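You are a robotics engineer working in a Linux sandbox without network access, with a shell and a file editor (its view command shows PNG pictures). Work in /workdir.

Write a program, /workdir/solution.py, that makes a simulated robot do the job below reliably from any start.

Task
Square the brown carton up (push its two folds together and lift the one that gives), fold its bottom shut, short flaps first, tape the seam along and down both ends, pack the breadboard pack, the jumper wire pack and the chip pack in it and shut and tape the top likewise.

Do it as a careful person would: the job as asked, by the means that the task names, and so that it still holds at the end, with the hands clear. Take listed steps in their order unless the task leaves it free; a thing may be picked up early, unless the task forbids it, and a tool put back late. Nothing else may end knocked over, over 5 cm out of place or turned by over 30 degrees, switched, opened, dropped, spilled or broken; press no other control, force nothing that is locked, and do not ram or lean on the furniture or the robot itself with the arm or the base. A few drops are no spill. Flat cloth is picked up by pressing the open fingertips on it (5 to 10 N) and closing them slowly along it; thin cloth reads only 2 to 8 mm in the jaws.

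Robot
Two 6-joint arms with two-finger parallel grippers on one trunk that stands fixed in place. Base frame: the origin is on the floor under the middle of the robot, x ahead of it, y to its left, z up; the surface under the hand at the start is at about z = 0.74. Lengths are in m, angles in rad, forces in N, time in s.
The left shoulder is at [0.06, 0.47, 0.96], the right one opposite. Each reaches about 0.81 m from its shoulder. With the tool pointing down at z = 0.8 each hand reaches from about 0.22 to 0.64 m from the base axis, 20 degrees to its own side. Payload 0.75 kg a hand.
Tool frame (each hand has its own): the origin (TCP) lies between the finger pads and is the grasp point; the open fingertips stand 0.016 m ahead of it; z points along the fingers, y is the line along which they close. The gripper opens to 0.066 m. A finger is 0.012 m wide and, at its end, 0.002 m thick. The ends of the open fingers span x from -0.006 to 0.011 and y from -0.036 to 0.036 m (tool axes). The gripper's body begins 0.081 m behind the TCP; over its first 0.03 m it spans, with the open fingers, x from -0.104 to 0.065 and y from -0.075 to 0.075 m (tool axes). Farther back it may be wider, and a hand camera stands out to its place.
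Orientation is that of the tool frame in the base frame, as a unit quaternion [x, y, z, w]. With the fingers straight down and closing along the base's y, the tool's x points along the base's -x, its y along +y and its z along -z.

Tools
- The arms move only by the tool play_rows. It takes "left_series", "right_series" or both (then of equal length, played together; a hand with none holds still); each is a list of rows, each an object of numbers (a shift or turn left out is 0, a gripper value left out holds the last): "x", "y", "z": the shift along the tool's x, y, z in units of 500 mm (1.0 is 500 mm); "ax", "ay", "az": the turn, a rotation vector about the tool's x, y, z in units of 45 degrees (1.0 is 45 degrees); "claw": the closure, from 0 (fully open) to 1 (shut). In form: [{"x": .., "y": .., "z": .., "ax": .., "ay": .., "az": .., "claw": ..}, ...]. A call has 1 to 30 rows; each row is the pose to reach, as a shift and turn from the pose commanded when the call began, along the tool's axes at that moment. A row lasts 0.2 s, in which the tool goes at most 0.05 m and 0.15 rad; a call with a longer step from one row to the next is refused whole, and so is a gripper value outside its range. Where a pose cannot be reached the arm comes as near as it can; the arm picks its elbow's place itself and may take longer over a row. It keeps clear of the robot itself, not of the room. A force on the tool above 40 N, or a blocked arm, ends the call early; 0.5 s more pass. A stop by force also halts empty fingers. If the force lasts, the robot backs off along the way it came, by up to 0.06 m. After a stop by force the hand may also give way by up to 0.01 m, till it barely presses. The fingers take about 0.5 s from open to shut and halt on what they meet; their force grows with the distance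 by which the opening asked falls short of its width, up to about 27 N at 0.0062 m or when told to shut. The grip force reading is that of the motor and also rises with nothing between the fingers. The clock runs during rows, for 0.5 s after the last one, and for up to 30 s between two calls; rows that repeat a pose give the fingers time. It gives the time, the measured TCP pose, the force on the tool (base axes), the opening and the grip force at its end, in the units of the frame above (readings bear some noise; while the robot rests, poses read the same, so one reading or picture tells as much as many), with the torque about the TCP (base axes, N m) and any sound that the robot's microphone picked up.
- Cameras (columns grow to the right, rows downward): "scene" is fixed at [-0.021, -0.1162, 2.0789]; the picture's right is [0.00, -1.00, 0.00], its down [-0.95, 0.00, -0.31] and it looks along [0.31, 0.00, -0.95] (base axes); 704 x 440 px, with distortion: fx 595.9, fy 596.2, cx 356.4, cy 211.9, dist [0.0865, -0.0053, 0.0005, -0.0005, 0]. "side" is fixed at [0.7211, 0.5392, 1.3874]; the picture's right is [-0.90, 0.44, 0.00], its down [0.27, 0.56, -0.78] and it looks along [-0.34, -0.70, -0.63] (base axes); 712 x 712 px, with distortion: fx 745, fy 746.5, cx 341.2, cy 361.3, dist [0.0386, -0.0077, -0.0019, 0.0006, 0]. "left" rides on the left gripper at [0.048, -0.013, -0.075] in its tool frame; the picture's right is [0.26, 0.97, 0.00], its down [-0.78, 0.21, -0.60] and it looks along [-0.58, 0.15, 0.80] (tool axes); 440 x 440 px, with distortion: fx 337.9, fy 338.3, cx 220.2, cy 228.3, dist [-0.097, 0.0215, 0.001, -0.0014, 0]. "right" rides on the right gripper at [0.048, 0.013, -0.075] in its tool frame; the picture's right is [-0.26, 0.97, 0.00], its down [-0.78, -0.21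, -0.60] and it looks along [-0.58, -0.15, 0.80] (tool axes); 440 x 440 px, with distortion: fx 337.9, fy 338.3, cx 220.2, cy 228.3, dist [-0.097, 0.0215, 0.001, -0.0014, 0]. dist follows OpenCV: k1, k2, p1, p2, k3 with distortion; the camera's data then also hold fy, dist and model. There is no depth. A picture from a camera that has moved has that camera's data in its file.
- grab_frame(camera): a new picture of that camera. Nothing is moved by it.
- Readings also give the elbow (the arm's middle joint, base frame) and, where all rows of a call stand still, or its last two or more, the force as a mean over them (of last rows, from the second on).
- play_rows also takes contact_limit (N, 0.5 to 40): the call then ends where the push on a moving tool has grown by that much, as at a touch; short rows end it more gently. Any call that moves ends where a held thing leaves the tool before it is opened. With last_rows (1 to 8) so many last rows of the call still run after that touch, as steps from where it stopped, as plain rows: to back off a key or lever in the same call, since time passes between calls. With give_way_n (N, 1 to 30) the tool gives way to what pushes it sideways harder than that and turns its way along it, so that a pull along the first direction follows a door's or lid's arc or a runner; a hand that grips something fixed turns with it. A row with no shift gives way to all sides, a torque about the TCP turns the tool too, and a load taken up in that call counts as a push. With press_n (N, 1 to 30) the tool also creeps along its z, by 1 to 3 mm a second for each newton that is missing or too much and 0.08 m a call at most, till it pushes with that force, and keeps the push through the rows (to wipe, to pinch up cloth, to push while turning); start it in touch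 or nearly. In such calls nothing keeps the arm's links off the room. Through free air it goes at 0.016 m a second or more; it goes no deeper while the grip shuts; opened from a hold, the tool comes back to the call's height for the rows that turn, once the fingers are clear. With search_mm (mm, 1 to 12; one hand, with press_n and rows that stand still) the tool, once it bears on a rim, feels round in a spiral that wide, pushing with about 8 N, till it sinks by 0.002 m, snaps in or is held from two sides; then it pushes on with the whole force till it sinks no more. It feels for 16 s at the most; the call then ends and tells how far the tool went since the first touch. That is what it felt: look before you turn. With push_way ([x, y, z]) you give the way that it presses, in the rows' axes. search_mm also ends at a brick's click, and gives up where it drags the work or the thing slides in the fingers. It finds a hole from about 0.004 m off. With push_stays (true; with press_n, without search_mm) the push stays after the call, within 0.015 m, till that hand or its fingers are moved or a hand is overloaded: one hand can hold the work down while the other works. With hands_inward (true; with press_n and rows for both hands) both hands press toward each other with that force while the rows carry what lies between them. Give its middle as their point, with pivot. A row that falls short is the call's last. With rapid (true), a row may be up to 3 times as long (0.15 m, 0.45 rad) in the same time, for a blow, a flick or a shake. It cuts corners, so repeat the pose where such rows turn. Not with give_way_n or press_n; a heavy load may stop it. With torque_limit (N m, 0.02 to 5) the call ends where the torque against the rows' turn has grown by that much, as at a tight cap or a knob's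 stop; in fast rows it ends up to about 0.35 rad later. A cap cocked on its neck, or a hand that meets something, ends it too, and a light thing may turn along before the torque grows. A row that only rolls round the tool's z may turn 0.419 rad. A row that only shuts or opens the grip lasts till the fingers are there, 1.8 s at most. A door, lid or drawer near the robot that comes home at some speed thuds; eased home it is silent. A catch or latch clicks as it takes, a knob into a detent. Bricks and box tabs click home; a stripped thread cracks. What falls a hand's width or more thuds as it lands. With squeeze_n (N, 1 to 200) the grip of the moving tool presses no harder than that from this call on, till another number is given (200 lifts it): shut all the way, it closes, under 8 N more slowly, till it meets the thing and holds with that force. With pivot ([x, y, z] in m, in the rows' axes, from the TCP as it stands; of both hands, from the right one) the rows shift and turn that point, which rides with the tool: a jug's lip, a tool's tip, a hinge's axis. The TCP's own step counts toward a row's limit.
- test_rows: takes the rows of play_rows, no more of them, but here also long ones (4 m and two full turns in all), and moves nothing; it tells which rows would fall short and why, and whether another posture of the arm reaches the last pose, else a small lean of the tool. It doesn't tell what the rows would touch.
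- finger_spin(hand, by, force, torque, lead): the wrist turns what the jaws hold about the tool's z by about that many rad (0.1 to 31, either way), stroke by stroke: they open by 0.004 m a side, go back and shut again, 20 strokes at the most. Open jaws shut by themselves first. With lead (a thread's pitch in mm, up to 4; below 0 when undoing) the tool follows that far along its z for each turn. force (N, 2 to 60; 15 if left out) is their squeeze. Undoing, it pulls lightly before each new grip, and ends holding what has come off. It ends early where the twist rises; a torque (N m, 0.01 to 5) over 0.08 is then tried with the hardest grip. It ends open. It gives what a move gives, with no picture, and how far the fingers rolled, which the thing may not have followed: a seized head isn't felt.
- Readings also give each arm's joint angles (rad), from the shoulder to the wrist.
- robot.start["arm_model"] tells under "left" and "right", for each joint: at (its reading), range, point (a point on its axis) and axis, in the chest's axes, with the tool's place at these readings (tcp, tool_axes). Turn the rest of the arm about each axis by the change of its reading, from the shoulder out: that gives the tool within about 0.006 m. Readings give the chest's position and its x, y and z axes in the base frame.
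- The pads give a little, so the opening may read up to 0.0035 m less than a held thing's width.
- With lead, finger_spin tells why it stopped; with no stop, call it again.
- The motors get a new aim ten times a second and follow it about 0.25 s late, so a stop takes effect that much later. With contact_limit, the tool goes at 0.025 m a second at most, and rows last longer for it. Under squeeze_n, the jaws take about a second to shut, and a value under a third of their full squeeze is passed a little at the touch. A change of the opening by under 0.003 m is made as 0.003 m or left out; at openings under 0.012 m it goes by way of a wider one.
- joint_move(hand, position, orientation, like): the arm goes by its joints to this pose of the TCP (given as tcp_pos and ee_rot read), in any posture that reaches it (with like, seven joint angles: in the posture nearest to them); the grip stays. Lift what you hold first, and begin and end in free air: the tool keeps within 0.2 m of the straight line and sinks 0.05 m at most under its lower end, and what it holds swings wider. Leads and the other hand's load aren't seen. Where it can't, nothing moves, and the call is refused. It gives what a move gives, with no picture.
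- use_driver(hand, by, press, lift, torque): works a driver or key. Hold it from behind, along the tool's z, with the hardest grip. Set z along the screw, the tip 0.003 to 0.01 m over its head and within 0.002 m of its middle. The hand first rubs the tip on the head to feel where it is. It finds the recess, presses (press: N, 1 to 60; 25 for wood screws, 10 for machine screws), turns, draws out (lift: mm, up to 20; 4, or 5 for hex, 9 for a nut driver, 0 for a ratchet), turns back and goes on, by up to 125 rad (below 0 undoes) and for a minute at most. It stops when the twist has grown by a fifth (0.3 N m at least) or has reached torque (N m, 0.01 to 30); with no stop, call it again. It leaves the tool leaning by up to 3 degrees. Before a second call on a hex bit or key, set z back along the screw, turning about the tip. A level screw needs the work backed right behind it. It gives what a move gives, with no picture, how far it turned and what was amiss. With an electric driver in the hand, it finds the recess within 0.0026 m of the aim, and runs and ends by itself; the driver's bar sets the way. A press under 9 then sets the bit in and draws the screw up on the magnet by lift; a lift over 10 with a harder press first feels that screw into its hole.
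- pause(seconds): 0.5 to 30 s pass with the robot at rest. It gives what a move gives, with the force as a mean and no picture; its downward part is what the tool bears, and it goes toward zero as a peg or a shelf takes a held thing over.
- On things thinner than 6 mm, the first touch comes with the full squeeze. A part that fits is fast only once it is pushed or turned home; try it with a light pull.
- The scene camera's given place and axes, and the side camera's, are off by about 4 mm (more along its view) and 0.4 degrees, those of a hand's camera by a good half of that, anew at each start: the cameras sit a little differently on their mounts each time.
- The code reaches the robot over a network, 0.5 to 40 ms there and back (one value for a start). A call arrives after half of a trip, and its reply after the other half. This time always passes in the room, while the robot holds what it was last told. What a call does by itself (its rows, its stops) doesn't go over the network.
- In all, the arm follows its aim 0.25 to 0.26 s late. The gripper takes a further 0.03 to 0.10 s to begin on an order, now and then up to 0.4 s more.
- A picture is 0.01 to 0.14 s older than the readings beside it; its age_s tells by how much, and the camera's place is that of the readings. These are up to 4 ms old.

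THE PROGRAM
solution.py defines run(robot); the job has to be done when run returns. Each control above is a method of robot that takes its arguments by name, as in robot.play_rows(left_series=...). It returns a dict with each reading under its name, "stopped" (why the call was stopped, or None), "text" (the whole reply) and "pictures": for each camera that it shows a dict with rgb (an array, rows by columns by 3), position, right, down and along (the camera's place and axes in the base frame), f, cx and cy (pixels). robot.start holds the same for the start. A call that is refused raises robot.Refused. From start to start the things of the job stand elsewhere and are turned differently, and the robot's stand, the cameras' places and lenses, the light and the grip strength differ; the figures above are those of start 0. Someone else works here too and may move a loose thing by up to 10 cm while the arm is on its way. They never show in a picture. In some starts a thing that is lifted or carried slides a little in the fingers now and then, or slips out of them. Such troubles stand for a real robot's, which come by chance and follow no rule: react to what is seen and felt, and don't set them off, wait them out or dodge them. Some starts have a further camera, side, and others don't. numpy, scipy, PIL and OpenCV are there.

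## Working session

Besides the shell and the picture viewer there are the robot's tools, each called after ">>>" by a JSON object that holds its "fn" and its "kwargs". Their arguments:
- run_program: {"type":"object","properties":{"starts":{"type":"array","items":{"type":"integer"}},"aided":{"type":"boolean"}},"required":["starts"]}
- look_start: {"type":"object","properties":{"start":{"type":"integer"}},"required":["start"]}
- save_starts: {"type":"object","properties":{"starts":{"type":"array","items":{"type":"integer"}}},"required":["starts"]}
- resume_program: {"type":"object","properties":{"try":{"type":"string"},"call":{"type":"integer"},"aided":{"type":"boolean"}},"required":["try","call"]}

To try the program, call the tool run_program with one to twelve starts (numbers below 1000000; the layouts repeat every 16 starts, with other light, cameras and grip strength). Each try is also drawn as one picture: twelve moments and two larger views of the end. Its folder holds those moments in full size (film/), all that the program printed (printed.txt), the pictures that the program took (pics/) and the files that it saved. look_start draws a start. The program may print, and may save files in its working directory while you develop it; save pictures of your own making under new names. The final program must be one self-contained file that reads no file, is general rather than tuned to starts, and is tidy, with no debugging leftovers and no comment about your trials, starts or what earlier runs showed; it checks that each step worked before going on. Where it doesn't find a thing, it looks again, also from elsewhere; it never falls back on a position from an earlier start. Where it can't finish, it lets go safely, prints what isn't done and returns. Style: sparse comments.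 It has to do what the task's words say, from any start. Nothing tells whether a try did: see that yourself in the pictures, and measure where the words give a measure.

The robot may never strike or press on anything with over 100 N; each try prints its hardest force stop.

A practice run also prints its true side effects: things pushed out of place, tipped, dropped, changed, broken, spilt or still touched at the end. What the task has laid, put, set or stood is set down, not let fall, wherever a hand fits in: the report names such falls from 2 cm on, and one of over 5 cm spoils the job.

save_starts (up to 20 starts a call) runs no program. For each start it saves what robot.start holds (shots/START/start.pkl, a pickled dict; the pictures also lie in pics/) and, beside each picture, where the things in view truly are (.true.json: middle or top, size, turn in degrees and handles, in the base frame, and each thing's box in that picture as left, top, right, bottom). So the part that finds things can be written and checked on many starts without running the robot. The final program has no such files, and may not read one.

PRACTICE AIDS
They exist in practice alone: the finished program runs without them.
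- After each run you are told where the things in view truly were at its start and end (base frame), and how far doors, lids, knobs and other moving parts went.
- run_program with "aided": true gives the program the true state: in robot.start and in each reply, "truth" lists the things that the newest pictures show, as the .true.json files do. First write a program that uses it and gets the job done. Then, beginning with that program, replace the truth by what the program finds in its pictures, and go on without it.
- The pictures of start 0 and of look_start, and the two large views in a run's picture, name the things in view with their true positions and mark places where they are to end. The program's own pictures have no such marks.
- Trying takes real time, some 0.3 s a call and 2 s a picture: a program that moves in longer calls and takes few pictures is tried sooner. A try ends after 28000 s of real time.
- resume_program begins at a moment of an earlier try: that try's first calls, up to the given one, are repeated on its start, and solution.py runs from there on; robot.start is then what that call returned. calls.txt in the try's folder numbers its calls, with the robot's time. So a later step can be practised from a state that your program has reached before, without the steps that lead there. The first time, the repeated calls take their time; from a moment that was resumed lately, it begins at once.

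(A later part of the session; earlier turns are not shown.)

```bash
cd /workdir && cat p/c_eye.py p/d_look.py
```

```text
# Seeing: things are told by their tint (log red/green, log blue/green) and placed by their outline against the table

TINT = {"table": V(-0.24, -0.28), "bench": V(-0.04, 0.07), "card": V(0.27, -0.45), "roll": V(0.45, -0.9),
        "red": V(0.8, -0.25), "blue": V(-0.4, 0.35), "green": V(-0.7, -0.6)}
RANGE = {"table": ((-0.42, -0.45), (-0.1, -0.12)), "bench": ((-0.15, -0.04), (0.04, 0.19)),
         "card": ((0.17, -0.7), (0.42, -0.33)), "roll": ((0.33, -2), (0.75, -0.74)),
         "red": ((0.7, -0.6), (3, 0.2)), "blue": ((-2, 0.24), (-0.2, 2)), "green": ((-3, -2), (-0.55, -0.42))}
CUBE = np.array([[a, b, c] for a in (-0.5, 0.5) for b in (-0.5, 0.5) for c in (-0.5, 0.5)])
CELL, BLEED = 0.002, 0.3
GRID = np.dstack(np.meshgrid(np.arange(0.12, 0.78, CELL), np.arange(-0.7, 0.7, CELL), indexing="ij"))


def grown(mask, n):
    return cv2.dilate(mask.astype(np.uint8), cv2.getStructuringElement(cv2.MORPH_ELLIPSE, (2 * n + 1, 2 * n + 1))) > 0


class View:
    def __init__(self, picture, cast=0.0):
        self.p = V(*picture["position"])
        self.R = Rot.from_matrix(np.column_stack([picture[k] for k in ("right", "down", "along")])).as_matrix()
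        self.f = picture["f"]
        self.K = np.array([[self.f, 0, picture["cx"]], [0, picture.get("fy", self.f), picture["cy"]], [0, 0, 1]])
        self.dist = V(*picture.get("dist", [0] * 5))
        self.rgb = cv2.GaussianBlur(np.asarray(picture["rgb"], np.float32), (0, 0), 0.7) + 4
        self.tint = np.log(self.rgb[..., ::2] / self.rgb[..., 1:2]) - cast
        table = self.mask("table")
        more = np.median(self.tint[table], 0) - TINT["table"] if table.mean() > 0.08 else 0.0
        self.tint, self.cast = self.tint - more, cast + more

    def moved(self, R, shift):
        """The same picture, with the camera turned about its middle and shifted."""
        view = copy.copy(self)
        view.R, view.p = R @ self.R, self.p + shift
        return view

    def mask(self, kind):
        low, high = RANGE[kind]
        return ndimage.binary_opening(((self.tint > low) & (self.tint < high)).all(-1), np.ones((2, 2)))

    def ideal(self, pixels):
        """Pixels as directions (x, y, 1) in the camera's axes."""
        if not len(pixels):
            return np.zeros((0, 2))
        return cv2.undistortPoints(np.asarray(pixels, float).reshape(-1, 1, 2), self.K, self.dist).reshape(-1, 2)

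    def flat(self, points):
        local = (points - self.p) @ self.R
        return local[..., :2] / np.maximum(local[..., 2:], 0.02)

    def pixels(self, points):
        xy = self.flat(points)
        r2 = np.minimum((xy ** 2).sum(-1, keepdims=True), 1.5)
        return xy * (1 + self.dist[0] * r2 + self.dist[1] * r2 ** 2) * np.diag(self.K)[:2] + self.K[:2, 2]

    def at_height(self, xy, z):
        rays = np.c_[xy, np.ones(len(xy))] @ self.R.T
        return self.p + rays * ((z - self.p[2]) / np.minimum(rays[:, 2:], -0.01))

    def plan(self, kind, z):
        """The mask of this kind on the grid, as if all lay at the height z."""
        pixels = self.pixels(np.dstack([GRID, np.full(GRID.shape[:2], z)])).astype(np.float32)
        return cv2.remap(self.mask(kind).astype(np.uint8), pixels, None, cv2.INTER_NEAREST) > 0

    def outline(self, kind, ground="table"):
        way = TINT[kind] - TINT[ground]
        level = (self.tint - TINT[ground]) @ way / (way @ way) - 0.5
        both = grown(self.mask(kind), 2) & grown(self.mask(ground), 2)
        found = []
        for dx, dy in ((1, 0), (0, 1)):
            ahead = np.roll(level, (-dy, -dx), (0, 1))
            y, x = np.nonzero((both & (level * ahead < 0))[:-1, :-1])
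            part = level[y, x] / (level[y, x] - ahead[y, x])
            found.append(np.c_[x + dx * part, y + dy * part])
        return self.ideal(np.vstack(found))

    def gaps(self, outline, parts):
        """How far, in pixels, each point of an outline lies outside a model made of convex parts."""
        gaps = np.full(len(outline), 9.0)
        for corners in self.flat(parts):
            hull = corners[cv2.convexHull(corners.astype(np.float32), returnPoints=False)[:, 0]]
            sides = np.roll(hull, -1, 0) - hull
            normals = sides[:, ::-1] * (1, -1) / (np.hypot(*sides.T)[:, None] + 1e-12)
            gaps = np.minimum(gaps, (normals @ outline.T - (normals * hull).sum(1)[:, None]).max(0))
        return gaps * self.f - BLEED

    def traced(self, corners, outline):
        """The share of a convex part's edge along which the outline runs."""
        hull = cv2.convexHull(self.flat(corners).astype(np.float32))[:, 0]
        sides = np.roll(hull, -1, 0) - hull
        edge = np.vstack([p + side * np.linspace(0, 1, 1 + min(int(np.hypot(*side) * self.f / 2), 300), False)[:, None]
                          for p, side in zip(hull, sides)])
        return (KDTree(outline).query(edge)[0] * self.f < 2).mean() if len(outline) else 0.0


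def blobs(mask, join=0):
    """The grid points of each patch in a mask, the largest first."""
    labels, n = ndimage.label(grown(mask, join))
    return sorted((GRID[(labels == k + 1) & mask] for k in range(n)), key=len, reverse=True)


def rectangle(points):
    """The middle, the sides and the long side's turn of the smallest rectangle round the points."""
    middle, sides, angle = cv2.minAreaRect(points.astype(np.float32))
    return V(*middle), V(max(sides), min(sides)), angle + 90 * (sides[0] < sides[1])


def wrapped(angle, period=180):
    return (angle + period / 2) % period - period / 2


def sightings(views, model, gate, ground="table"):
    """For each view and kind, the outline within `gate` metres of the model's."""
    found = []
    for k, view in enumerate(views):
        for kind, parts in model.items():
            outline = view.outline(kind, ground)
            near = np.abs(view.gaps(outline, parts)) < gate * view.f / np.linalg.norm(parts.mean((0, 1)) - view.p)
            found.append((k, kind, outline[near][::1 + near.sum() // 300]))
    return found


def misfit(views, seen, model):
    return np.concatenate([views[k].gaps(outline, model[kind]) for k, kind, outline in seen])


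def fitted(views, model, start, doubt, gate=0.02, ground="table"):
    """The values that make the model's outline fit the views, and how many points agree."""
    seen = sightings(views, model(*start), gate, ground)
    values = solve(lambda x: misfit(views, seen, model(*x)), V(*start), V(*doubt))
    return values, int((np.abs(misfit(views, seen, model(*values))) < 1.5).sum())


def block(middle, axes, size):
    return middle + CUBE * size @ axes.T


def solve(errors, start, doubt, scales=(12, 6, 3, 2, 1, 1, 1)):
    """A robust fit. errors(x) gives pixels; doubt is how far each value may be from its start."""
    x, ones = np.zeros(len(start)), np.eye(len(start))
    for scale in scales:
        e = errors(start + x * doubt)
        slopes = np.array([errors(start + (x + 0.002 * one) * doubt) - e for one in ones]) / 0.002
        step = np.zeros(len(x))
        for _ in range(4):
            weighed = slopes * 0.2 / (scale ** 2 + (e + step @ slopes) ** 2)
            step = -np.linalg.solve(weighed @ slopes.T + ones, weighed @ e + x)
        x += step
    return start + x * doubt


# The things

LONG, SHORT, HIGH, FLAP, BOARD = 0.2, 0.14, 0.101, 0.07, 0.0037
SLOT = 0.004


def carton(middle, axes, shear=90, bottom=(0, 0, 0, 0), top=(0, 0, 0, 0)):
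    """Its twelve panels. axes: from bottom to top, along the long walls, from the front wall to the back one.
    Flap angles go front, right, back, left."""
    slant = SHORT * V(0, -cos(shear), sin(shear)) / 2
    corners = [Y * LONG / 2 - slant, -Y * LONG / 2 - slant, -Y * LONG / 2 + slant, Y * LONG / 2 + slant]
    parts = []
    for k in range(4):
        side = corners[(k + 1) % 4] - corners[k]
        width, along = np.linalg.norm(side), unit(side)
        out = V(0, -along[2], along[1])
        centre = corners[k] + side / 2 + out * BOARD / 2
        parts.append(block(centre, np.array([X, along, out]).T, (HIGH, width, BOARD)))
        for end, angle in ((-X, bottom[k]), (X, top[k])):
            way, face = end * cos(angle) - out * sin(angle), out * cos(angle) + end * sin(angle)
            hinge = centre + end * (HIGH / 2 + 0.001 - BOARD * (k % 2))
            parts.append(block(hinge + way * FLAP / 2, np.array([way, along, face]).T, (FLAP, width - 2 * SLOT, BOARD)))
    return middle + np.array(parts) @ axes.T


def lying(x, y, yaw, shear=2.2):
    """The carton on its front wall, whose middle is at x, y."""
    W = Rz(yaw)
    return {"card": carton(V(x, y, TABLE + BOARD) + W @ V(0, -cos(shear), sin(shear)) * SHORT / 2, W, shear)}


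PACKS = {"breadboard pack": ("blue", V(0.092, 0.057, 0.02)), "jumper wire pack": ("red", V(0.086, 0.044, 0.026)),
         "chip pack": ("green", V(0.064, 0.042, 0.024))}


class Pack:
    """A pack as it lies: its middle, its turn, and its length, width and height."""

    def __init__(self, name, middle, yaw, size):
        self.name, self.middle, self.yaw, self.size = name, middle, yaw, size
        self.ground = middle[2] - size[2] / 2

    def depth(self, points):
        """How far the points are inside it."""
        return (self.size / 2 - np.abs((points - self.middle) @ Rz(self.yaw))).min(-1)


def gun(x, y, yaw):
    """The lying tape gun's roll, whose middle is at x, y, and its handle."""
    roll = [V(0.054 * cos(a), 0.054 * sin(a), z) for a in range(0, 360, 10) for z in (0.005, 0.054)]
    handle = block(V(-0.1243, -0.0258, 0.0295), np.eye(3), (0.128, 0.021, 0.028))
    return {kind: V(x, y, TABLE) + np.array([part]) @ Rz(yaw).T for kind, part in (("roll", roll), ("red", handle))}


# Looking for things, and learning the errors of the arms and cameras

REST = {"left": V(0.24, 0.27, 1.06), "right": V(0.24, -0.45, 1.06)}
EYE = V(0.048, 0, -0.075)
SIGHT = unit(V(-0.42, 0, 0.91))
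SURVEY = {"left": (V(0.3, 0.1, TABLE), V(0.5, 0.1, TABLE), V(0.4, -0.1, TABLE), V(0.36, 0.42, BENCH)),
          "right": (V(0.4, -0.48, TABLE), V(0.3, -0.3, TABLE), V(0.45, -0.2, TABLE))}
ARM_DOUBT = np.r_[0.02, 0.007, 0.01, 0.06, 0.06, 0.06, [0.003] * 3, [0.004] * 3, [0.002] * 3]


def tour(postures, start, n):
    """n postures that differ much from each other, in a short order."""
    apart = lambda a, b: np.linalg.norm((a - b) * (2, 2, 2, 1, 1, 0.7))
    chosen, way = postures[:1], [start]
    while len(chosen) < min(n, len(postures)):
        chosen.append(max(postures, key=lambda q: min(apart(q, other) for other in chosen)))
    while chosen:
        way.append(chosen.pop(int(np.argmin([apart(q, way[-1]) for q in chosen]))))
    return way[1:]


class Seeing(Arms):
    def __init__(self, robot):
        super().__init__(robot)
        self.errors = {"left": np.zeros(15), "right": np.zeros(15), "scene": np.zeros(6)}
        self.cast = {}

    def rest(self, hands=HANDS):
        for h in hands:
            self.arm[h].use(np.zeros(3))
        self.swing({h: (REST[h], DOWN, 0) for h in hands})

    def raw(self, camera):
        view = View(self.robot.grab_frame(camera=camera)["pictures"][camera], self.cast.get(camera, 0.0))
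        self.cast[camera] = view.cast
        return camera, view, joints_of(self.reply, camera) if camera in HANDS else None

    @staticmethod
    def base_shift(h, errors):
        """The readings are nearly right with the arm straight ahead."""
        ahead = posture(h, V(0.4, SHOULDER[h][1], 0.85), DOWN)
        return errors[6:9] + fk(h, ahead)[0] - fk(h, ahead + errors[:6])[0]

    def corrected(self, camera, view, q, errors):
        """errors of a hand: joint offsets, base shift, camera turn, camera shift; else turn and shift."""
        if q is None:
            return view.moved(rv(errors[:3]), errors[3:])
        (p0, R0), (p1, R1) = fk(camera, q), fk(camera, q + errors[:6])
        place = p1 + self.base_shift(camera, errors) + R1 @ (R0.T @ (view.p - p0) + errors[12:])
        return view.moved(R1 @ rv(errors[9:12]) @ R0.T, place - view.p)

    def look(self, camera="scene"):
        return self.corrected(*self.raw(camera), self.errors[camera])

    def vantages(self, h, target, distances=(0.3,)):
        """Postures, in free air, from which the hand's camera sees the target; the upright ones first."""
        a, found = self.arm[h], []
        for tilt, pitch, spin, far in product((10, 25, 40, 55), (0, -20, 20), (0, 40, -40, 80, -80, 120, -120), distances):
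            R = Rx(-SIDE[h] * tilt) @ Ry(pitch) @ Rz(-SIDE[h] * spin) @ DOWN
            p = target - R @ (EYE + SIGHT * far)
            q, wrist = a.posture(p, R), p - R[:, 2] * HAND
            if (a.margin(q) > 0.25 and q[4] > 0.35 and abs(q[3]) < 1.7 and 0.2 < p[0] < 0.52 and p[2] > 0.87
                    and min(p[1], wrist[1]) > -0.52 and (R @ SIGHT)[2] < -0.6):
                found.append(q)
        return found

    def peer(self, h, q):
        self.arm[h].use(np.zeros(3))
        self.swing({h: (*self.arm[h].fk(q), 0)}, hold=2)

    def search(self, what, spot, hands=HANDS):
        """spot(view) finds the thing or gives None. Looks from above first, then with the hands."""
        found = spot(self.look())
        for h in hands:
            if found is not None:
                break
            for target in SURVEY[h]:
                for q in self.vantages(h, target)[:found is None]:
                    self.peer(h, q)
                    found = spot(self.look(h))
                    found = spot(self.look()) if found is None else found
            self.rest([h])
        if found is None:
            raise Trouble(f"the {what} is not to be seen")
        return found

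    @staticmethod
    def spot_flat(view):
        for points in blobs(view.plan("card", TABLE + 0.01), 2)[:1]:
            middle, sides, angle = rectangle(points)
            if np.abs(sides - (0.34, 0.24)).max() < 0.05:
                yaw = wrapped(angle - 90)
                return fitted([view], lying, (*middle + Rz(yaw)[:2, 1] * SHORT / 2, yaw), (0.02, 0.02, 5))[0]

    @staticmethod
    def spot_gun(view):
        handles = view.plan("red", TABLE + 0.04)
        for points in blobs(view.plan("roll", TABLE + 0.05) & (GRID[..., 0] < 0.66), 2)[:2]:
            if len(points) > 700:
                (x, y), _ = cv2.minEnclosingCircle(points[np.linalg.norm(points - np.median(points, 0), axis=1) < 0.07].astype(np.float32))
                red = np.c_[GRID[handles] - (x, y), np.zeros(handles.sum())]
                covered = lambda yaw: (np.abs(red @ Rz(yaw) - V(-0.125, -0.026, 0)) < (0.06, 0.015, 1)).all(1).sum()
                yaw = max(range(-180, 180, 5), key=covered)
                pose = fitted([view], gun, (x, y, yaw), (0.02, 0.02, 10))[0]
                shares = [view.traced(parts[0], view.outline(kind)) for kind, parts in gun(*pose).items()]
                if min(shares) > 0.2 and sum(shares) > 0.7:
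                    return pose

    @staticmethod
    def spot_pack(view, name):
        kind, size = PACKS[name]
        best, found = 0.0, None
        for ground, z in (("table", TABLE), ("bench", BENCH)):
            around = view.plan(ground, z)
            for points in blobs(view.plan(kind, z + size[2]), 7)[:4]:
                middle, sides, yaw = rectangle(points)
                ring = np.abs(np.linalg.norm(GRID - middle, axis=2) - size[0] * 0.7) < 0.01
                if len(points) < 60 or sides[0] > size[0] + 0.04 or around[ring].mean() < 0.3:
                    continue
                for lie in (size, size[[0, 2, 1]], size[[1, 2, 0]]):
                    model = lambda x, y, turn: {kind: block(V(x, y, z + lie[2] / 2), Rz(turn), lie)[None]}
                    for start in (yaw, yaw + 90):
                        (x, y, turn), _ = fitted([view], model, (*middle, start), (0.015, 0.015, 20), 0.03, ground)
                        score = view.traced(model(x, y, turn)[kind][0], view.outline(kind, ground)) * (1 if lie is size else 0.8)
                        if score > best:
                            best, found = score, Pack(name, V(x, y, z + lie[2] / 2), turn, lie)
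                    if best > 0.6:
                        break
        return found if best > 0.4 else None

    def calibrate(self):
        """Both hands look at the flat carton from many sides; what makes all views agree is the errors."""
        for _ in range(3):
            flat = self.search("flat carton", self.spot_flat)
            middle = V(*flat[:2], TABLE) - Rz(flat[2])[:, 1] * SHORT / 2
            shots = []
            for h in HANDS:
                for q in tour(self.vantages(h, middle + SIDE[h] * Y * 0.05, (0.23, 0.31)), self.arm[h].q, 9):
                    self.peer(h, q)
                    shots.append(self.raw(h))
                self.rest([h])
            shots.append(self.raw("scene"))
            again = self.spot_flat(self.corrected(*shots[-1], self.errors["scene"]))
            if again is None or np.abs((again - flat) / (0.004, 0.004, 1)).max() > 1:
                continue
            parts = lambda x: {"left": x[3:18], "right": x[18:33], "scene": x[33:]}
            views = lambda x: [self.corrected(*shot, parts(x)[shot[0]]) for shot in shots]
            x, doubt = np.r_[flat, np.zeros(36)], np.r_[0.02, 0.02, 3, ARM_DOUBT, ARM_DOUBT, [0.007] * 3, [0.005] * 3]
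            seen = sightings(views(x), lying(*flat), 0.06)
            x = solve(lambda x: misfit(views(x), seen, lying(*x[:3])), x, doubt, (40, 30, 20, 12, 6, 3, 2, 1, 1, 1))
            good = (np.abs(misfit(views(x), seen, lying(*x[:3]))) < 1.5).mean()
            note(self, "cal", shots, x, good)
            if good > 0.7:
                self.errors = parts(x)
                for h, a in self.arm.items():
                    a.offsets, a.base = self.errors[h][:6], self.base_shift(h, self.errors[h])
                    a.read(self.reply)
                    self.travel(h, a.posture(REST[h], DOWN))
                return x[:3]
        raise Trouble("the cameras do not agree on where the carton is")
```

```bash
cd /workdir && cat p/e_packs.py && cat dev/all.sh
```

```text
# Handling the packs

def hand_points():
    """Points of the open hand, in tool axes: fingers, crossbar, housing, camera stalk and wrist."""
    boxes = [((0.002, s * (0.0345 + 0.15 * d), 0.016 - d), (0.017 + 0.6 * d, 0.003 + 0.3 * d, 0))
             for s in (1, -1) for d in np.arange(0, 0.07, 0.01)]
    boxes += [((0, 0, -0.093), (0.06, 0.15, 0.03)), ((-0.07, 0, -0.12), (0.076, 0.05, 0.043)),
              ((0.048, 0, -0.08), (0.034, 0.045, 0.018)), ((0, 0, -0.16), (0.07, 0.07, 0.1))]
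    return np.vstack([V(*middle) + np.array(list(product(np.linspace(-0.5, 0.5, 2 + 5 * (size[2] > 0)), repeat=3))) * size
                      for middle, size in boxes])


HAND_POINTS = hand_points()
CARRY_HEIGHT = 0.89
HANDY = V(0.46, 0.12)


class Packing(Seeing):
    def reaches(self, h, points, R):
        a = self.arm[h]
        return all(a.margin(a.posture(p, R)) > 0.08 and a.posture(p, R)[4] > 0.2
                   and np.linalg.norm(p - R[:, 2] * HAND - SHOULDER[h]) < 0.595 for p in points)

    def drag(self, moves, force=6.0):
        """Press a fingertip on something and draw it along the table. moves: hand -> (from, to)."""

        def pose(h, p):
            home = SHOULDER[h] - p
            turn = Rz(math.degrees(math.atan2(-SIDE[h] * home[0], SIDE[h] * home[1])))
            for R in (turn @ leaning(h, tilt) for tilt in range(10, 47, 6)):
                if self.reaches(h, [p - R @ self.arm[h].tip + UP * z for z in (0, 0.07)], R):
                    break
            return p, R

        for h in moves:
            self.arm[h].use(V(0.002, SIDE[h] * 0.0345, 0.016))
        self.swing({h: (start + UP * 0.07, pose(h, start)[1], 0) for h, (start, _) in moves.items()})
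        self.steer({h: (start + UP * 0.006,) for h, (start, _) in moves.items()})
        for part in (0, 0.5, 1, 1):
            self.steer({h: pose(h, start + (end - start) * part) for h, (start, end) in moves.items()},
                       {h: -UP * force for h in moves}, step=0.012 if part else 0.004, by_force=False)
        for h in moves:
            self.arm[h].relax()
        self.go({h: [(self.arm[h].at + UP * 0.01,), (self.arm[h].at + UP * 0.07,)] for h in moves})
        self.rest(moves)

    def find_pack(self, name):
        return self.search(name, lambda view: self.spot_pack(view, name), ["left"])

    @staticmethod
    def grasp(pack, turn, lean, depth=1.0, ahead=0.0):
        """The TCP's pose with the jaws across the pack and the hand leaning along it."""
        low, W = max(pack.ground + 0.003, pack.ground + pack.size[2] - depth), Rz(pack.yaw + turn)
        return V(*pack.middle[:2], low + 0.016 * cos(lean) + 0.009 * abs(sin(lean))) + W[:, 0] * ahead, W @ Ry(lean) @ DOWN

    def can_grasp(self, pack, way, others=()):
        p, R = self.grasp(pack, *way)
        x, y, z = (points := p + HAND_POINTS @ R.T).T
        floor = np.where(x < 0.195, PLATFORM + 0.01, np.where(y > 0.23, BENCH, pack.ground))
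        return (self.reaches("left", [p, p - R[:, 2] * 0.08, V(*p[:2], CARRY_HEIGHT)], R) and (z > floor).all()
                and all(other.depth(points).max() < -0.003 for other in others))

    def pick(self, pack, choose):
        """Take the pack in the way that choose(pack) gives; gives that way, or None if it isn't held."""
        L = self.left
        L.use(np.zeros(3))
        for _ in range(4):
            way = choose(pack)
            if way is None:
                return None
            p, R = self.grasp(pack, *way)
            self.swing({"left": (p + R @ V(0.02, 0, -0.075), R, 0)}, hold=1)
            seen = self.spot_pack(self.look("left"), pack.name) or self.find_pack(pack.name)
            seen.yaw = pack.yaw + wrapped(seen.yaw - pack.yaw)
            still = np.linalg.norm(seen.middle - pack.middle) < 0.012 and abs(seen.yaw - pack.yaw) < 10
            pack.__dict__.update(seen.__dict__)
            if still and np.linalg.norm(L.at - p) < 0.09:
                break
            self.go({"left": (V(*L.at[:2], max(L.at[2], CARRY_HEIGHT)),)})
        else:
            return None
        p, R = self.grasp(pack, *way)
        self.steer({"left": (p + UP * (pack.size[2] + 0.004), R)})
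        self.settle(["left"], 0.001)
        self.steer({"left": (p,)}, step=0.01)
        if L.pos[2] < p[2] + 0.005:
            self.go({"left": (None, None, 1)}, hold=4)
        self.go({"left": (V(*p[:2], CARRY_HEIGHT),)}, 0.02)
        note(self, "pick", pack, way)
        return way if self.holds(pack) else None

    def holds(self, pack):
        return abs(self.left.width - pack.size[1]) < 0.005

    def put(self, pack, p, R):
        """Set the held pack down with the TCP at about p, and let go. False if it was lost before."""
        L = self.left
        self.steer({"left": (p + UP * 0.012, R)})
        self.steer({"left": (p + UP * 0.004,)}, step=0.006)
        held = self.holds(pack)
        if held:
            self.feel(["left"], far=0.012, force=3.0)
        L.relax()
        self.go({"left": (None, None, max(0.0, 1 - (pack.size[1] + 0.012) / 0.066))}, hold=2)
        return held

    def bench_spots(self):
        free = np.zeros(GRID.shape[:2], bool)
        for y in (0.38, 0.47, 0.56):
            self.peer("left", self.vantages("left", V(0.38, y, BENCH))[0])
            free |= self.look("left").plan("bench", BENCH)
        free = ndimage.uniform_filter(free.astype(float), (65, 41)) > 0.97
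        spots = []
        for x, y in sorted(GRID[free & (GRID[..., 1] > 0.39)].tolist(), key=lambda p: p[1] + 2 * abs(p[0] - 0.37)):
            spot = V(x, y, BENCH)
            if all(abs(x - other[0]) > 0.13 or abs(y - other[1]) > 0.085 for other in spots) and 0.3 < x < 0.5:
                spots.append(spot)
        if len(spots) < len(PACKS):
            raise Trouble("there is no room to set the packs aside")
        return spots

    def park(self):
        """Set the packs aside on the bench, as the carton needs the table."""
        spots = dict(zip(reversed(PACKS), self.bench_spots()))
        self.rest()
        self.packs = {name: self.find_pack(name) for name in PACKS}

        def parked(pack):
            return Pack(pack.name, spots[pack.name] + UP * pack.size[2] / 2, 0, pack.size)

        def onward(pack, way):
            return next(((turn, way[1]) for turn in (0, 180) if self.can_grasp(parked(pack), (turn, way[1]))), None)

        def choose(pack):
            others = [other for other in self.packs.values() if other is not pack]
            turns = sorted((0, 180), key=lambda turn: abs(wrapped(pack.yaw + turn + 20, 360)))
            return next(((turn, lean) for lean in (0, -12, 12, -24, 24, -36, 36) for turn in turns
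                         if self.can_grasp(pack, (turn, lean), others) and onward(pack, (turn, lean))), None)

        for _ in range(12):
            waiting = [pack for pack in self.packs.values() if pack.ground < BENCH - 0.01]
            if not waiting:
                return
            pack = min(waiting, key=lambda pack: (choose(pack) is None, np.linalg.norm(pack.middle - SHOULDER["left"])))
            if choose(pack) is None:
                top = pack.middle + UP * pack.size[2] / 2
                self.drag({"left": (top, top + np.r_[capped(HANDY - top[:2], 0.1), 0])})
            elif way := self.pick(pack, choose):
                p, R = self.grasp(parked(pack), *onward(pack, way))
                self.swing({"left": (V(*p[:2], CARRY_HEIGHT), R)})
                held = self.put(pack, p, R)
                self.go({"left": (V(*p[:2], CARRY_HEIGHT + 0.02),)})
                if held:
                    self.packs[pack.name] = parked(pack)
                    continue
            self.rest()
            self.packs[pack.name] = self.find_pack(pack.name)
        raise Trouble("the packs could not be set aside")
cd /workdir; (python3 dev/mock.py ${1:-dev/x5.py} 0,1,2,3,4,5,6,7 > /tmp/o1.txt & python3 dev/mock.py ${1:-dev/x5.py} 8,9,10,11,12,13,14,15 > /tmp/o2.txt; wait); cat /tmp/o1.txt /tmp/o2.txt | sed 's/ long2\?:[lr]box=-\?[0-9]@[0-9]*//g; s/calls.*pics [0-9]*//; s/ park:l\(chip\|brea\|jump\)=-\?[0-9]@[0-9]*//g; s/ tape2\?:hands=1[0-9]@[0-9]*//g; s/(.new., [0-9]*), //g' | cut -c1-400
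```

```bash
cd /workdir && cat dev/mock.py | head -150; cat dev/hooks.py; sh dev/all.sh
```

```text
# dry run of p/*.py + experiment on a kinematic mock: python3 dev/mock.py dev/x.py START[,START..] [v]
import sys,os,io,contextlib,traceback,pickle,json,glob,time
from scipy.optimize import least_squares
SRC=''.join(open(f).read() for f in sorted(glob.glob('/workdir/p/*.py')))+'RESUME=None\n'+open(sys.argv[1]).read()
os.makedirs('/tmp/mock',exist_ok=True); open('/tmp/mock/sol.py','w').write(SRC); exec(compile(SRC,'/tmp/mock/sol.py','exec')); os.chdir('/tmp/mock')
class Refused(Exception): pass
def col(kind,g=110): x,y=TINT[kind]*(1.3 if kind in('red','blue','green') else 1); return (g*math.exp(x),g,g*math.exp(y))
GUNPTS=np.vstack([[V(0.054*cos(a),0.054*sin(a),z) for a in range(0,360,20) for z in (-.025,.025)],[V(0.108+0.0125*cos(a),-0.0575+0.0125*sin(a),z) for a in range(0,360,45) for z in(-.028,.028)],block(V(-0.1243,-0.0258,0),np.eye(3),(0.128,0.021,0.028))])
class Mock:
    Refused=Refused
    def __init__(s,n):
        s.start=pickle.load(open(f'/workdir/shots/{n%16}/start.pkl','rb')); s.r={k:v for k,v in s.start.items() if k!='pictures'}; T={}
        for f in glob.glob(f'/workdir/shots/{n%16}/pics/*.true.json'): T.update({t['name']:t for t in json.load(open(f))['things']})
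        g=T.get('red tape gun'); G=Rz(g['yaw'] if g else 35 if n%16==3 else 10); t=T['brown carton']
        s.obj={k:[V(*T[k]['centre']),Rz(T[k]['yaw'])] for k in PACKS}
        s.obj['gun']=[V(*g['centre'])+G@V(.0367,.0113,0) if g else V(.545,-.395,.769) if n%16==3 else V(.45,-.455,.769),G]
        s.lie(*t['centre'][:2],t['yaw']+90,2.2); s.flaps=dict(bottom=(0,)*4,top=(0,)*4)
        s.lay=n%16; s.edge=0.17 if n%16 in(1,2,13) else 0.22; rng=np.random.default_rng(n)
        s.off={h:np.r_[0,0,0,rng.choice([-1,1],3)*0.1] for h in HANDS}; s.held={}; s.P={}; s.warn={}; s.stage=''; s.calls=0; s.pics=0; s.J=None
        s.r.update(stopped=None,text='',truth=[])
        for h in HANDS: s.P[h]=fk(h,joints_of(s.r,h))
    def lie(s,x,y,yaw,shear): W=Rz(yaw); s.shear=shear; s.obj['box']=[V(x,y,TABLE+BOARD)+W@V(0,-cos(shear),sin(shear))*SHORT/2,W]
    def low(s,k,v,lim):
        if v<lim: k=s.stage+getattr(s,'sfx','')+':'+k; s.warn[k]=min(s.warn.get(k,(9,0)),(v,s.J.robot.n+1))
    def true(s,h): return s.J.arm[h].fk(joints_of(s.r,h)+s.J.arm[h].offsets)
    def set(s,h,p,R,like=None):
        q0=joints_of(s.r,h); q=ik(h,p,R,q0 if like is None else like); assert margin(q)>0,(h,p,q); g=-SIDE[h]
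        if like is None: s.low(h[0]+'sing',abs(q[4])+getattr(s,'swing',0),0.17); s.low(h[0]+'jump',-np.abs(q-q0).max(),-0.45)
        s.P[h]=(p,R); s.r[h+'_tcp_pos']=list(p); s.r[h+'_ee_rot']=list(Rot.from_matrix(R).as_quat()); s.r[h+'_joint angles']=[g*q[0],q[1],0,q[2],g*q[3],q[4],g*q[5]]
        p,R=s.true(h); s.low(h[0]+'lim',s.J.arm[h].margin(q+s.J.arm[h].offsets),0.06); s.low(h[0]+'lean',-np.linalg.norm(rlog(s.J.arm[h].aim[1].T@s.J.arm[h].R))*0.0573,-0.003)
        if h in s.held: k,a,b=s.held[h]; s.obj[k]=[p+R@a,R@b]
    def cloud(s,h):
        p,R=s.true(h); H=HAND_POINTS.copy(); f=np.arange(len(H))<112; H[f,1]-=np.sign(H[f,1])*(0.066-s.r[h+'_width'])/2; P=p+H@R.T
        el,wr=chain(h,joints_of(s.r,h))[1][2:4]; P=np.vstack([P]+[el+(wr-el)*t+CUBE*0.05 for t in np.linspace(0,1,7)])
        if s.held.get(h,[0])[0]=='gun': P=np.vstack([P,s.obj['gun'][0]+GUNPTS@s.obj['gun'][1].T])
        return P
    def check(s):
        e=getattr(s.J,'box',None); s.sfx='2' if e and (e.end=='top') else ''
        C={h:s.cloud(h) for h in HANDS}; s.low('hands',KDTree(C['left']).query(C['right'])[0].min(),0.015)
        for h,P in C.items():
            x,y,z=P.T; k=h[0]; body=P[112:len(HAND_POINTS)+56]
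            s.low(k+'table',body[:,2].min()-TABLE,0.004); s.low(k+'wall',y.min()+0.02+[.63,.644,.67,.638,.628,.632,.63,.686,.642,.632,.624,.62,.63,.676,.638,.68][s.lay],0.01)
            s.low(k+'bench',np.maximum(s.edge+0.05-y,z-BENCH).min(),0.001); s.low(k+'platform',np.maximum(x-0.19,z-0.835).min(),0.01)
            s.low(k+'leaflet',np.max([0.57-x,z-0.745-(x-0.57)*1.2,z-0.88,y-0.12,-0.42-y,x*0+(s.stage=="park")],0).min(),0.0)
            for name,(c,R) in s.obj.items():
                if name in PACKS and s.held.get(h,[0])[0]!=name: s.low(k+name[:4],-(PACKS[name][1]/2-np.abs((P-c)@R)).min(1).max(),0.002)
            if 'right' not in s.held or s.held['right'][0]!='gun':
                l=(P-s.obj['gun'][0])@s.obj['gun'][1]; s.low(k+'gun',np.maximum(np.hypot(l[:,0],l[:,1])-0.055,l[:,2]-0.029).min(),0.005)
            c,W=s.obj['box']; parts=carton(c,W,s.shear,**s.flaps); d=9
            for b in parts:
                ax=np.array([b[4]-b[0],b[2]-b[0],b[1]-b[0]]); n=np.linalg.norm(ax,axis=1); d=min(d,(np.abs((body-b.mean(0))@(ax.T/n))-n/2).max(1).min())
            s.low(k+'box',d,0.003)
    def claw(s,h,c):
        w=0.066*(1-c); p,R=s.true(h)
        if h not in s.held:
            for k,(m,A) in s.obj.items():
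                wide,at=(PACKS[k][1][1],m) if k in PACKS else (0.022,m+A@V(-0.0837,-0.0258,0)) if k=='gun' else (9,m+1)
                if np.linalg.norm(at-p)<0.03 and w<wide<=s.r[h+'_width']: s.held[h]=(k,R.T@(m-p),R.T@A); s.r[h+'_width']=wide; return
        elif w>s.r[h+'_width']:
            k=s.held.pop(h)[0]
            if k in PACKS and s.obj[k][0][1]>0.25: s.obj[k][0][2]=BENCH+PACKS[k][1][2]/2
        if h not in s.held: s.r[h+'_width']=max(w,0.0037*(s.stage.startswith('long')))
    def play_rows(s,**kw):
        S={h:(kw[h+'_series'],*s.P[h]) for h in HANDS if kw.get(h+'_series')}; n=len(next(iter(S.values()))[0]); assert n<=30; s.calls+=1
        for i in range(n):
            for h,(rows,p0,R0) in S.items():
                r=rows[i]; p=p0+R0@V(*[r.get(k,0) for k in 'xyz'])*0.5; R=R0@rv(V(*[r.get('a'+k,0) for k in 'xyz'])*math.pi/4)
                assert np.linalg.norm(p-s.P[h][0])<0.0501; s.set(h,p,R)
                if 'claw' in r: s.claw(h,r['claw'])
            if 'fast' not in sys.argv: s.check()
        s.r['time_s']+=0.5+0.2*n; s.r['heard']='rip, rip' if s.stage.startswith('tape') else None
        return dict(s.r)
    def joint_move(s,hand,position,orientation,like=None):
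        q0,q1=joints_of(s.r,hand),joints_of({hand+'_joint angles':like},hand); s.calls+=1
        for t in np.linspace(0.05,1,20):
            q=q0+(q1-q0)*t; s.set(hand,*fk(hand,q),q)
            if 'fast' not in sys.argv: s.check()
        return dict(s.r)
    def pause(s,seconds): return dict(s.r)
    def grab_frame(s,camera):
        s.pics+=1; d=dict(s.start['pictures'][camera]); d['dist']=[0]*5; A=np.column_stack([d[k] for k in('right','down','along')]); e=V(*d['position'])
        if camera in HANDS:
            p0,R0=fk(camera,joints_of(s.start,camera)); p,R=s.P[camera]; A=R@R0.T@A; e=p+R@R0.T@(e-p0)
            d.update(position=e,right=A[:,0],down=A[:,1],along=A[:,2]); p1,R1=s.true(camera); A=R1@R.T@A; e=p1+R1@R.T@(e-p)
        im=np.full(d['rgb'].shape,(60,56,48),np.uint8); H,Wd=im.shape[:2]; u,v=np.meshgrid(np.arange(Wd),np.arange(H)); ray=np.dstack([(u-d['cx'])/d['f'],(v-d['cy'])/d['fy'],u*0+1])@A.T
        for kind,z,lo,hi in (('table',TABLE,(0.2,-0.64),(0.9,s.edge)),('bench',BENCH,(0.22,s.edge+0.05),(0.47,1.2))):
            P=e[:2]+ray[...,:2]*((z-e[2])/np.minimum(ray[...,2:],-1e-3)); im[((P>lo)&(P<hi)).all(-1)]=col(kind)
        parts=[(col('card',140),b) for b in carton(*s.obj['box'],s.shear,**s.flaps)]+[(col(PACKS[k][0],50),block(*s.obj[k],PACKS[k][1])) for k in PACKS]
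        parts+=[(col(k,60),s.obj['gun'][0]+(b[0]-UP*0.769)@s.obj['gun'][1].T) for k,b in gun(0,0,0).items()]
        for c,b in sorted(parts,key=lambda t:-np.linalg.norm(t[1].mean(0)-e)):
            l=(b-e)@A
            if l[:,2].min()>0.02: cv2.fillConvexPoly(im,cv2.convexHull(np.round((l[:,:2]/l[:,2:]*(d['f'],d['fy'])+(d['cx'],d['cy']))*16).astype(np.int32)),c,cv2.LINE_8,4)
        d['rgb']=im; return dict(pictures={camera:d},truth=[])
SAG*=0; RUB*=0; STIFF*=1e3
_read=Arm.read
def read(a,r): _read(a,r); a.push=getattr(a,'pressed',np.zeros(3))
Arm.read=read
def feel(J,hands,way=-UP,force=5,far=0.04,step=0):
    J.go({h:(J.arm[h].at+way*(0.012 if far>0.03 else 0.004),) for h in hands}); return {h:J.arm[h].pos for h in hands}
Arms.feel=feel
_swing=Arms.swing
def swing(J,*a,**k): M.swing=1; _swing(J,*a,**k); M.swing=0
Arms.swing=swing
def hook(name,after=None,before=None):
    if not hasattr(Job,name): return
    old=getattr(Job,name)
    def new(J,*a,**k):
        M.J=J; keep=M.stage; M.stage=name.replace('fold_','') if name not in('drag','carry','travel') else keep
        if before: before(J,*a,**k)
        r=old(J,*a,**k)
        if after: after(J,*a,**k)
        M.stage=keep; return r
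    setattr(Job,name,new)
def cal(J):
    for h,a in J.arm.items(): J.errors[h][:6]=a.offsets=M.off[h]; a.base=J.base_shift(h,J.errors[h]); a.read(J.reply); J.travel(h,a.posture(REST[h],DOWN))
Job.calibrate=cal
exec(open('/workdir/dev/hooks.py').read())
for n in map(int,sys.argv[2].split(',')) if sys.argv[2]!='all' else range(16):
    M=Mock(n); o=io.StringIO(); t0=time.time()
    with contextlib.redirect_stdout(o): run(M)
    o=o.getvalue(); print(n,f"t={M.r['time_s']:.0f} calls {M.calls} pics {M.pics}",*[l for l in o.splitlines() if l.startswith(('EXC','Not'))],' '.join(f'{k}={v*(100 if k[-3:] in("ing","lim","ump") else 1000):.0f}@{n}' for k,(v,n) in M.warn.items()))
    if 'v' in sys.argv: print(o)
def dragged(J,moves,**k):
    if len(moves)==2: M.lie(*FLAT_AT[:2],0,2.2)
    else:
        a,b=moves['left']; k=min(PACKS,key=lambda k:np.linalg.norm(M.obj[k][0]-a)); M.obj[k][0]=M.obj[k][0]+b-a; print('drag',k)
def setbox(b): M.obj['box']=[b.c-UP*HIGH/2,b.W@Ry(-90)]; M.shear=90; M.flaps=dict(bottom=(90*(b.end=='top'),)*4,top=b.flaps)
def gone(J,b):
    for k in PACKS: M.obj[k][0]=V(2,1,0)
    setbox(Box('top',*LOAD_AT))
def away(*a,**k): M.obj['box'][0]=V(2,2,0)
def carried(J,way,*a,**k):
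    if way[-1][0][2]>0.87 and way[-1][3]!=58 or getattr(M,'n',0)>3: away()
    M.n=getattr(M,'n',0)+1
def clasped(*a,**k): M.n=0
def unc(J):
    setbox({'stand':Box('bottom',*TURN_AT-(.028,0),0),'slide':Box('bottom',*TURN_AT,0,90,90,90,90,90),'flip':Box('top',*TURN_AT,0)}[M.stage])
def hook2(name,before):
    old=getattr(Job,name)
    def new(J,*a,**k): before(J,*a,**k); return old(J,*a,**k)
    setattr(Job,name,new)
hook('travel'); hook('drag',dragged); hook('park'); hook('place_flat'); hook('square',lambda J,O,W:M.lie(*O[:2],0,84))
hook2('carry',carried); hook2('clasp',clasped); hook2('unclasp',unc); hook('stand'); hook('slide'); hook('flip'); hook('load',gone); hook('tape'); hook('take_gun'); hook('return_gun')
hook('fold_short',None,lambda J,b:setbox(Box(b.end,*b.c[:2],b.yaw,90,0,72,0,72)))
def pinched(J,h,b,a):
    if h=='left': setbox(Box(b.end,*b.c[:2],b.yaw,90,90,90,90,90))
    elif M.stage=='load': setbox(Box('top',*LOAD_AT,90,-58,0,0,0))
    else: setbox(Box(b.end,*FOLD_AT,90,0,90,0,90))
old_pinch=Job.pinch_flap
def pinch(J,*a): old_pinch(J,*a); pinched(J,*a)
Job.pinch_flap=pinch; hook('fold_long')
0 t=645  long2:lplatform=8@382 tape2:rplatform=3@426
1 t=655  park:ljump=-51@38 long2:lplatform=-4@379 tape2:rplatform=3@426
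2 t=641  long2:lplatform=8@372 tape2:rplatform=3@416
3 t=641  long2:lplatform=8@372 tape2:rplatform=3@416
4 t=630  park:ljump=-47@50 long2:lplatform=-5@369 tape2:rplatform=3@416
5 t=636  return_gun:hands=8@218 long2:lplatform=-4@369 tape2:rplatform=3@416
6 t=650  park:lplatform=-6@41 long2:lplatform=-1@379 tape2:rplatform=3@426
7 t=638  park:ljump=-47@50 long2:lplatform=-5@369 tape2:rplatform=3@416
8 t=637  long2:lplatform=-4@379 tape2:rplatform=3@426
9 t=635  long2:lplatform=8@372 tape2:rplatform=3@416
10 t=636  park:lplatform=7@18 long2:lplatform=-1@369 tape2:rplatform=3@416
11 t=627  park:lplatform=6@30 square:rgun=-0@64 flip:rgun=-1@276 long2:lplatform=-1@369 tape2:rplatform=3@416
12 t=638  long2:lplatform=-4@379 tape2:rplatform=3@426
13 t=661  park:ljump=-47@38 return_gun:hands=8@228 long2:lplatform=-4@379 tape2:rplatform=3@426
14 t=627  long2:lplatform=8@372 tape2:rplatform=3@416
15 t=671  park:lplatform=8@19 long2:lplatform=-4@381 tape2:rplatform=3@428
```

```bash
cd /workdir && python3 dev/mock.py dev/x5.py 7 v | tail -42 | cut -c1-150
```

```text
<box@278> 369,-80,842 y0 s90 -1,-0,0,-1 | true False <@278> 
<pinch@281> right 0
<open@287> | R 445,-47,870 e -0,-0,0 P 0,0,0 
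<pick@293> brea 370,562,810 0 (0.0, -11, 0.016, 0.013) w57 None
<brea@300> | L 352,30,769 e -0,-0,0 P 0,0,0 
<pick@307> jump 370,476,813 0 (0.0, -11, 0.016, 0.013) w44 None
<jump@314> | L 352,30,795 e -0,0,0 P 0,0,0 
<pick@321> chip 370,390,812 0 (0.0, -11, 0.016, 0.013) w42 None
<chip@328> | L 352,30,819 e -0,0,0 P 0,0,0 
spot 221
<box@336> 329,30,842 y0 s90 -1,0,-0,-1 | true False <@336> 
place [ 0.34   -0.16    0.8425] 36
spot 220
<box@349> 329,31,842 y0 s90 -1,70,1,70 | true False <@349> 
<pinch@352> right 3.7
<pinch@366> left 3.7
<free@372> 
<long@381> | L 290,-147,847 e -0,0,-0 P 0,0,-22 
<agree@383> 217
<box@383> 340,-160,842 y36 s90 0,0,0,0 | true False <@383> 
<agree@386> 568
<gun@390> 532,-465,15 532,-464,15 616 None
~~~~~~<-146,-40,20@398> e 0,-0,0 P 0,0,4
~~<-124,-37,14@399> e 0,0,0 P 0,0,4
~~<-116,-37,13@400> e 0,0,0 P -0,4,4
~~<-116,-10,14@401> e 0,0,0 P -0,4,4
~~<-118,22,18@402> e -0,-0,0 P 0,0,6
~~<-96,22,18@403> e -0,-0,-0 P 0,0,6
~~<-96,12,16@404> e -0,0,-0 P -0,1,-2
~~<-45,12,14@405> e -0,0,-0 P -0,1,-2
~~~~~~~~~~<30,12,16@410> e -0,0,-0 P -0,1,-2
~~<98,12,24@411> e -0,0,-0 P -0,1,-2
~~<112,16,50@412> e 0,-0,0 P 0,0,4
~~<120,-4,70@413> e 0,-0,0 P 0,0,4
~~<120,-11,70@414> e 0,-0,0 P 0,0,4
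~~<116,-11,70@415> e 0,-0,0 P 0,-4,4
~~<116,-39,70@416> e 0,-0,0 P 0,-4,4
~~<141,-39,62@417> e -0,0,-0 P 0,0,4
~~<146,70,15@418> e 0,0,-0 P 0,0,4
~~~~spot 217
<box@429> 340,-160,842 y36 s90 90,90,90,90 | true False <@429> 
```

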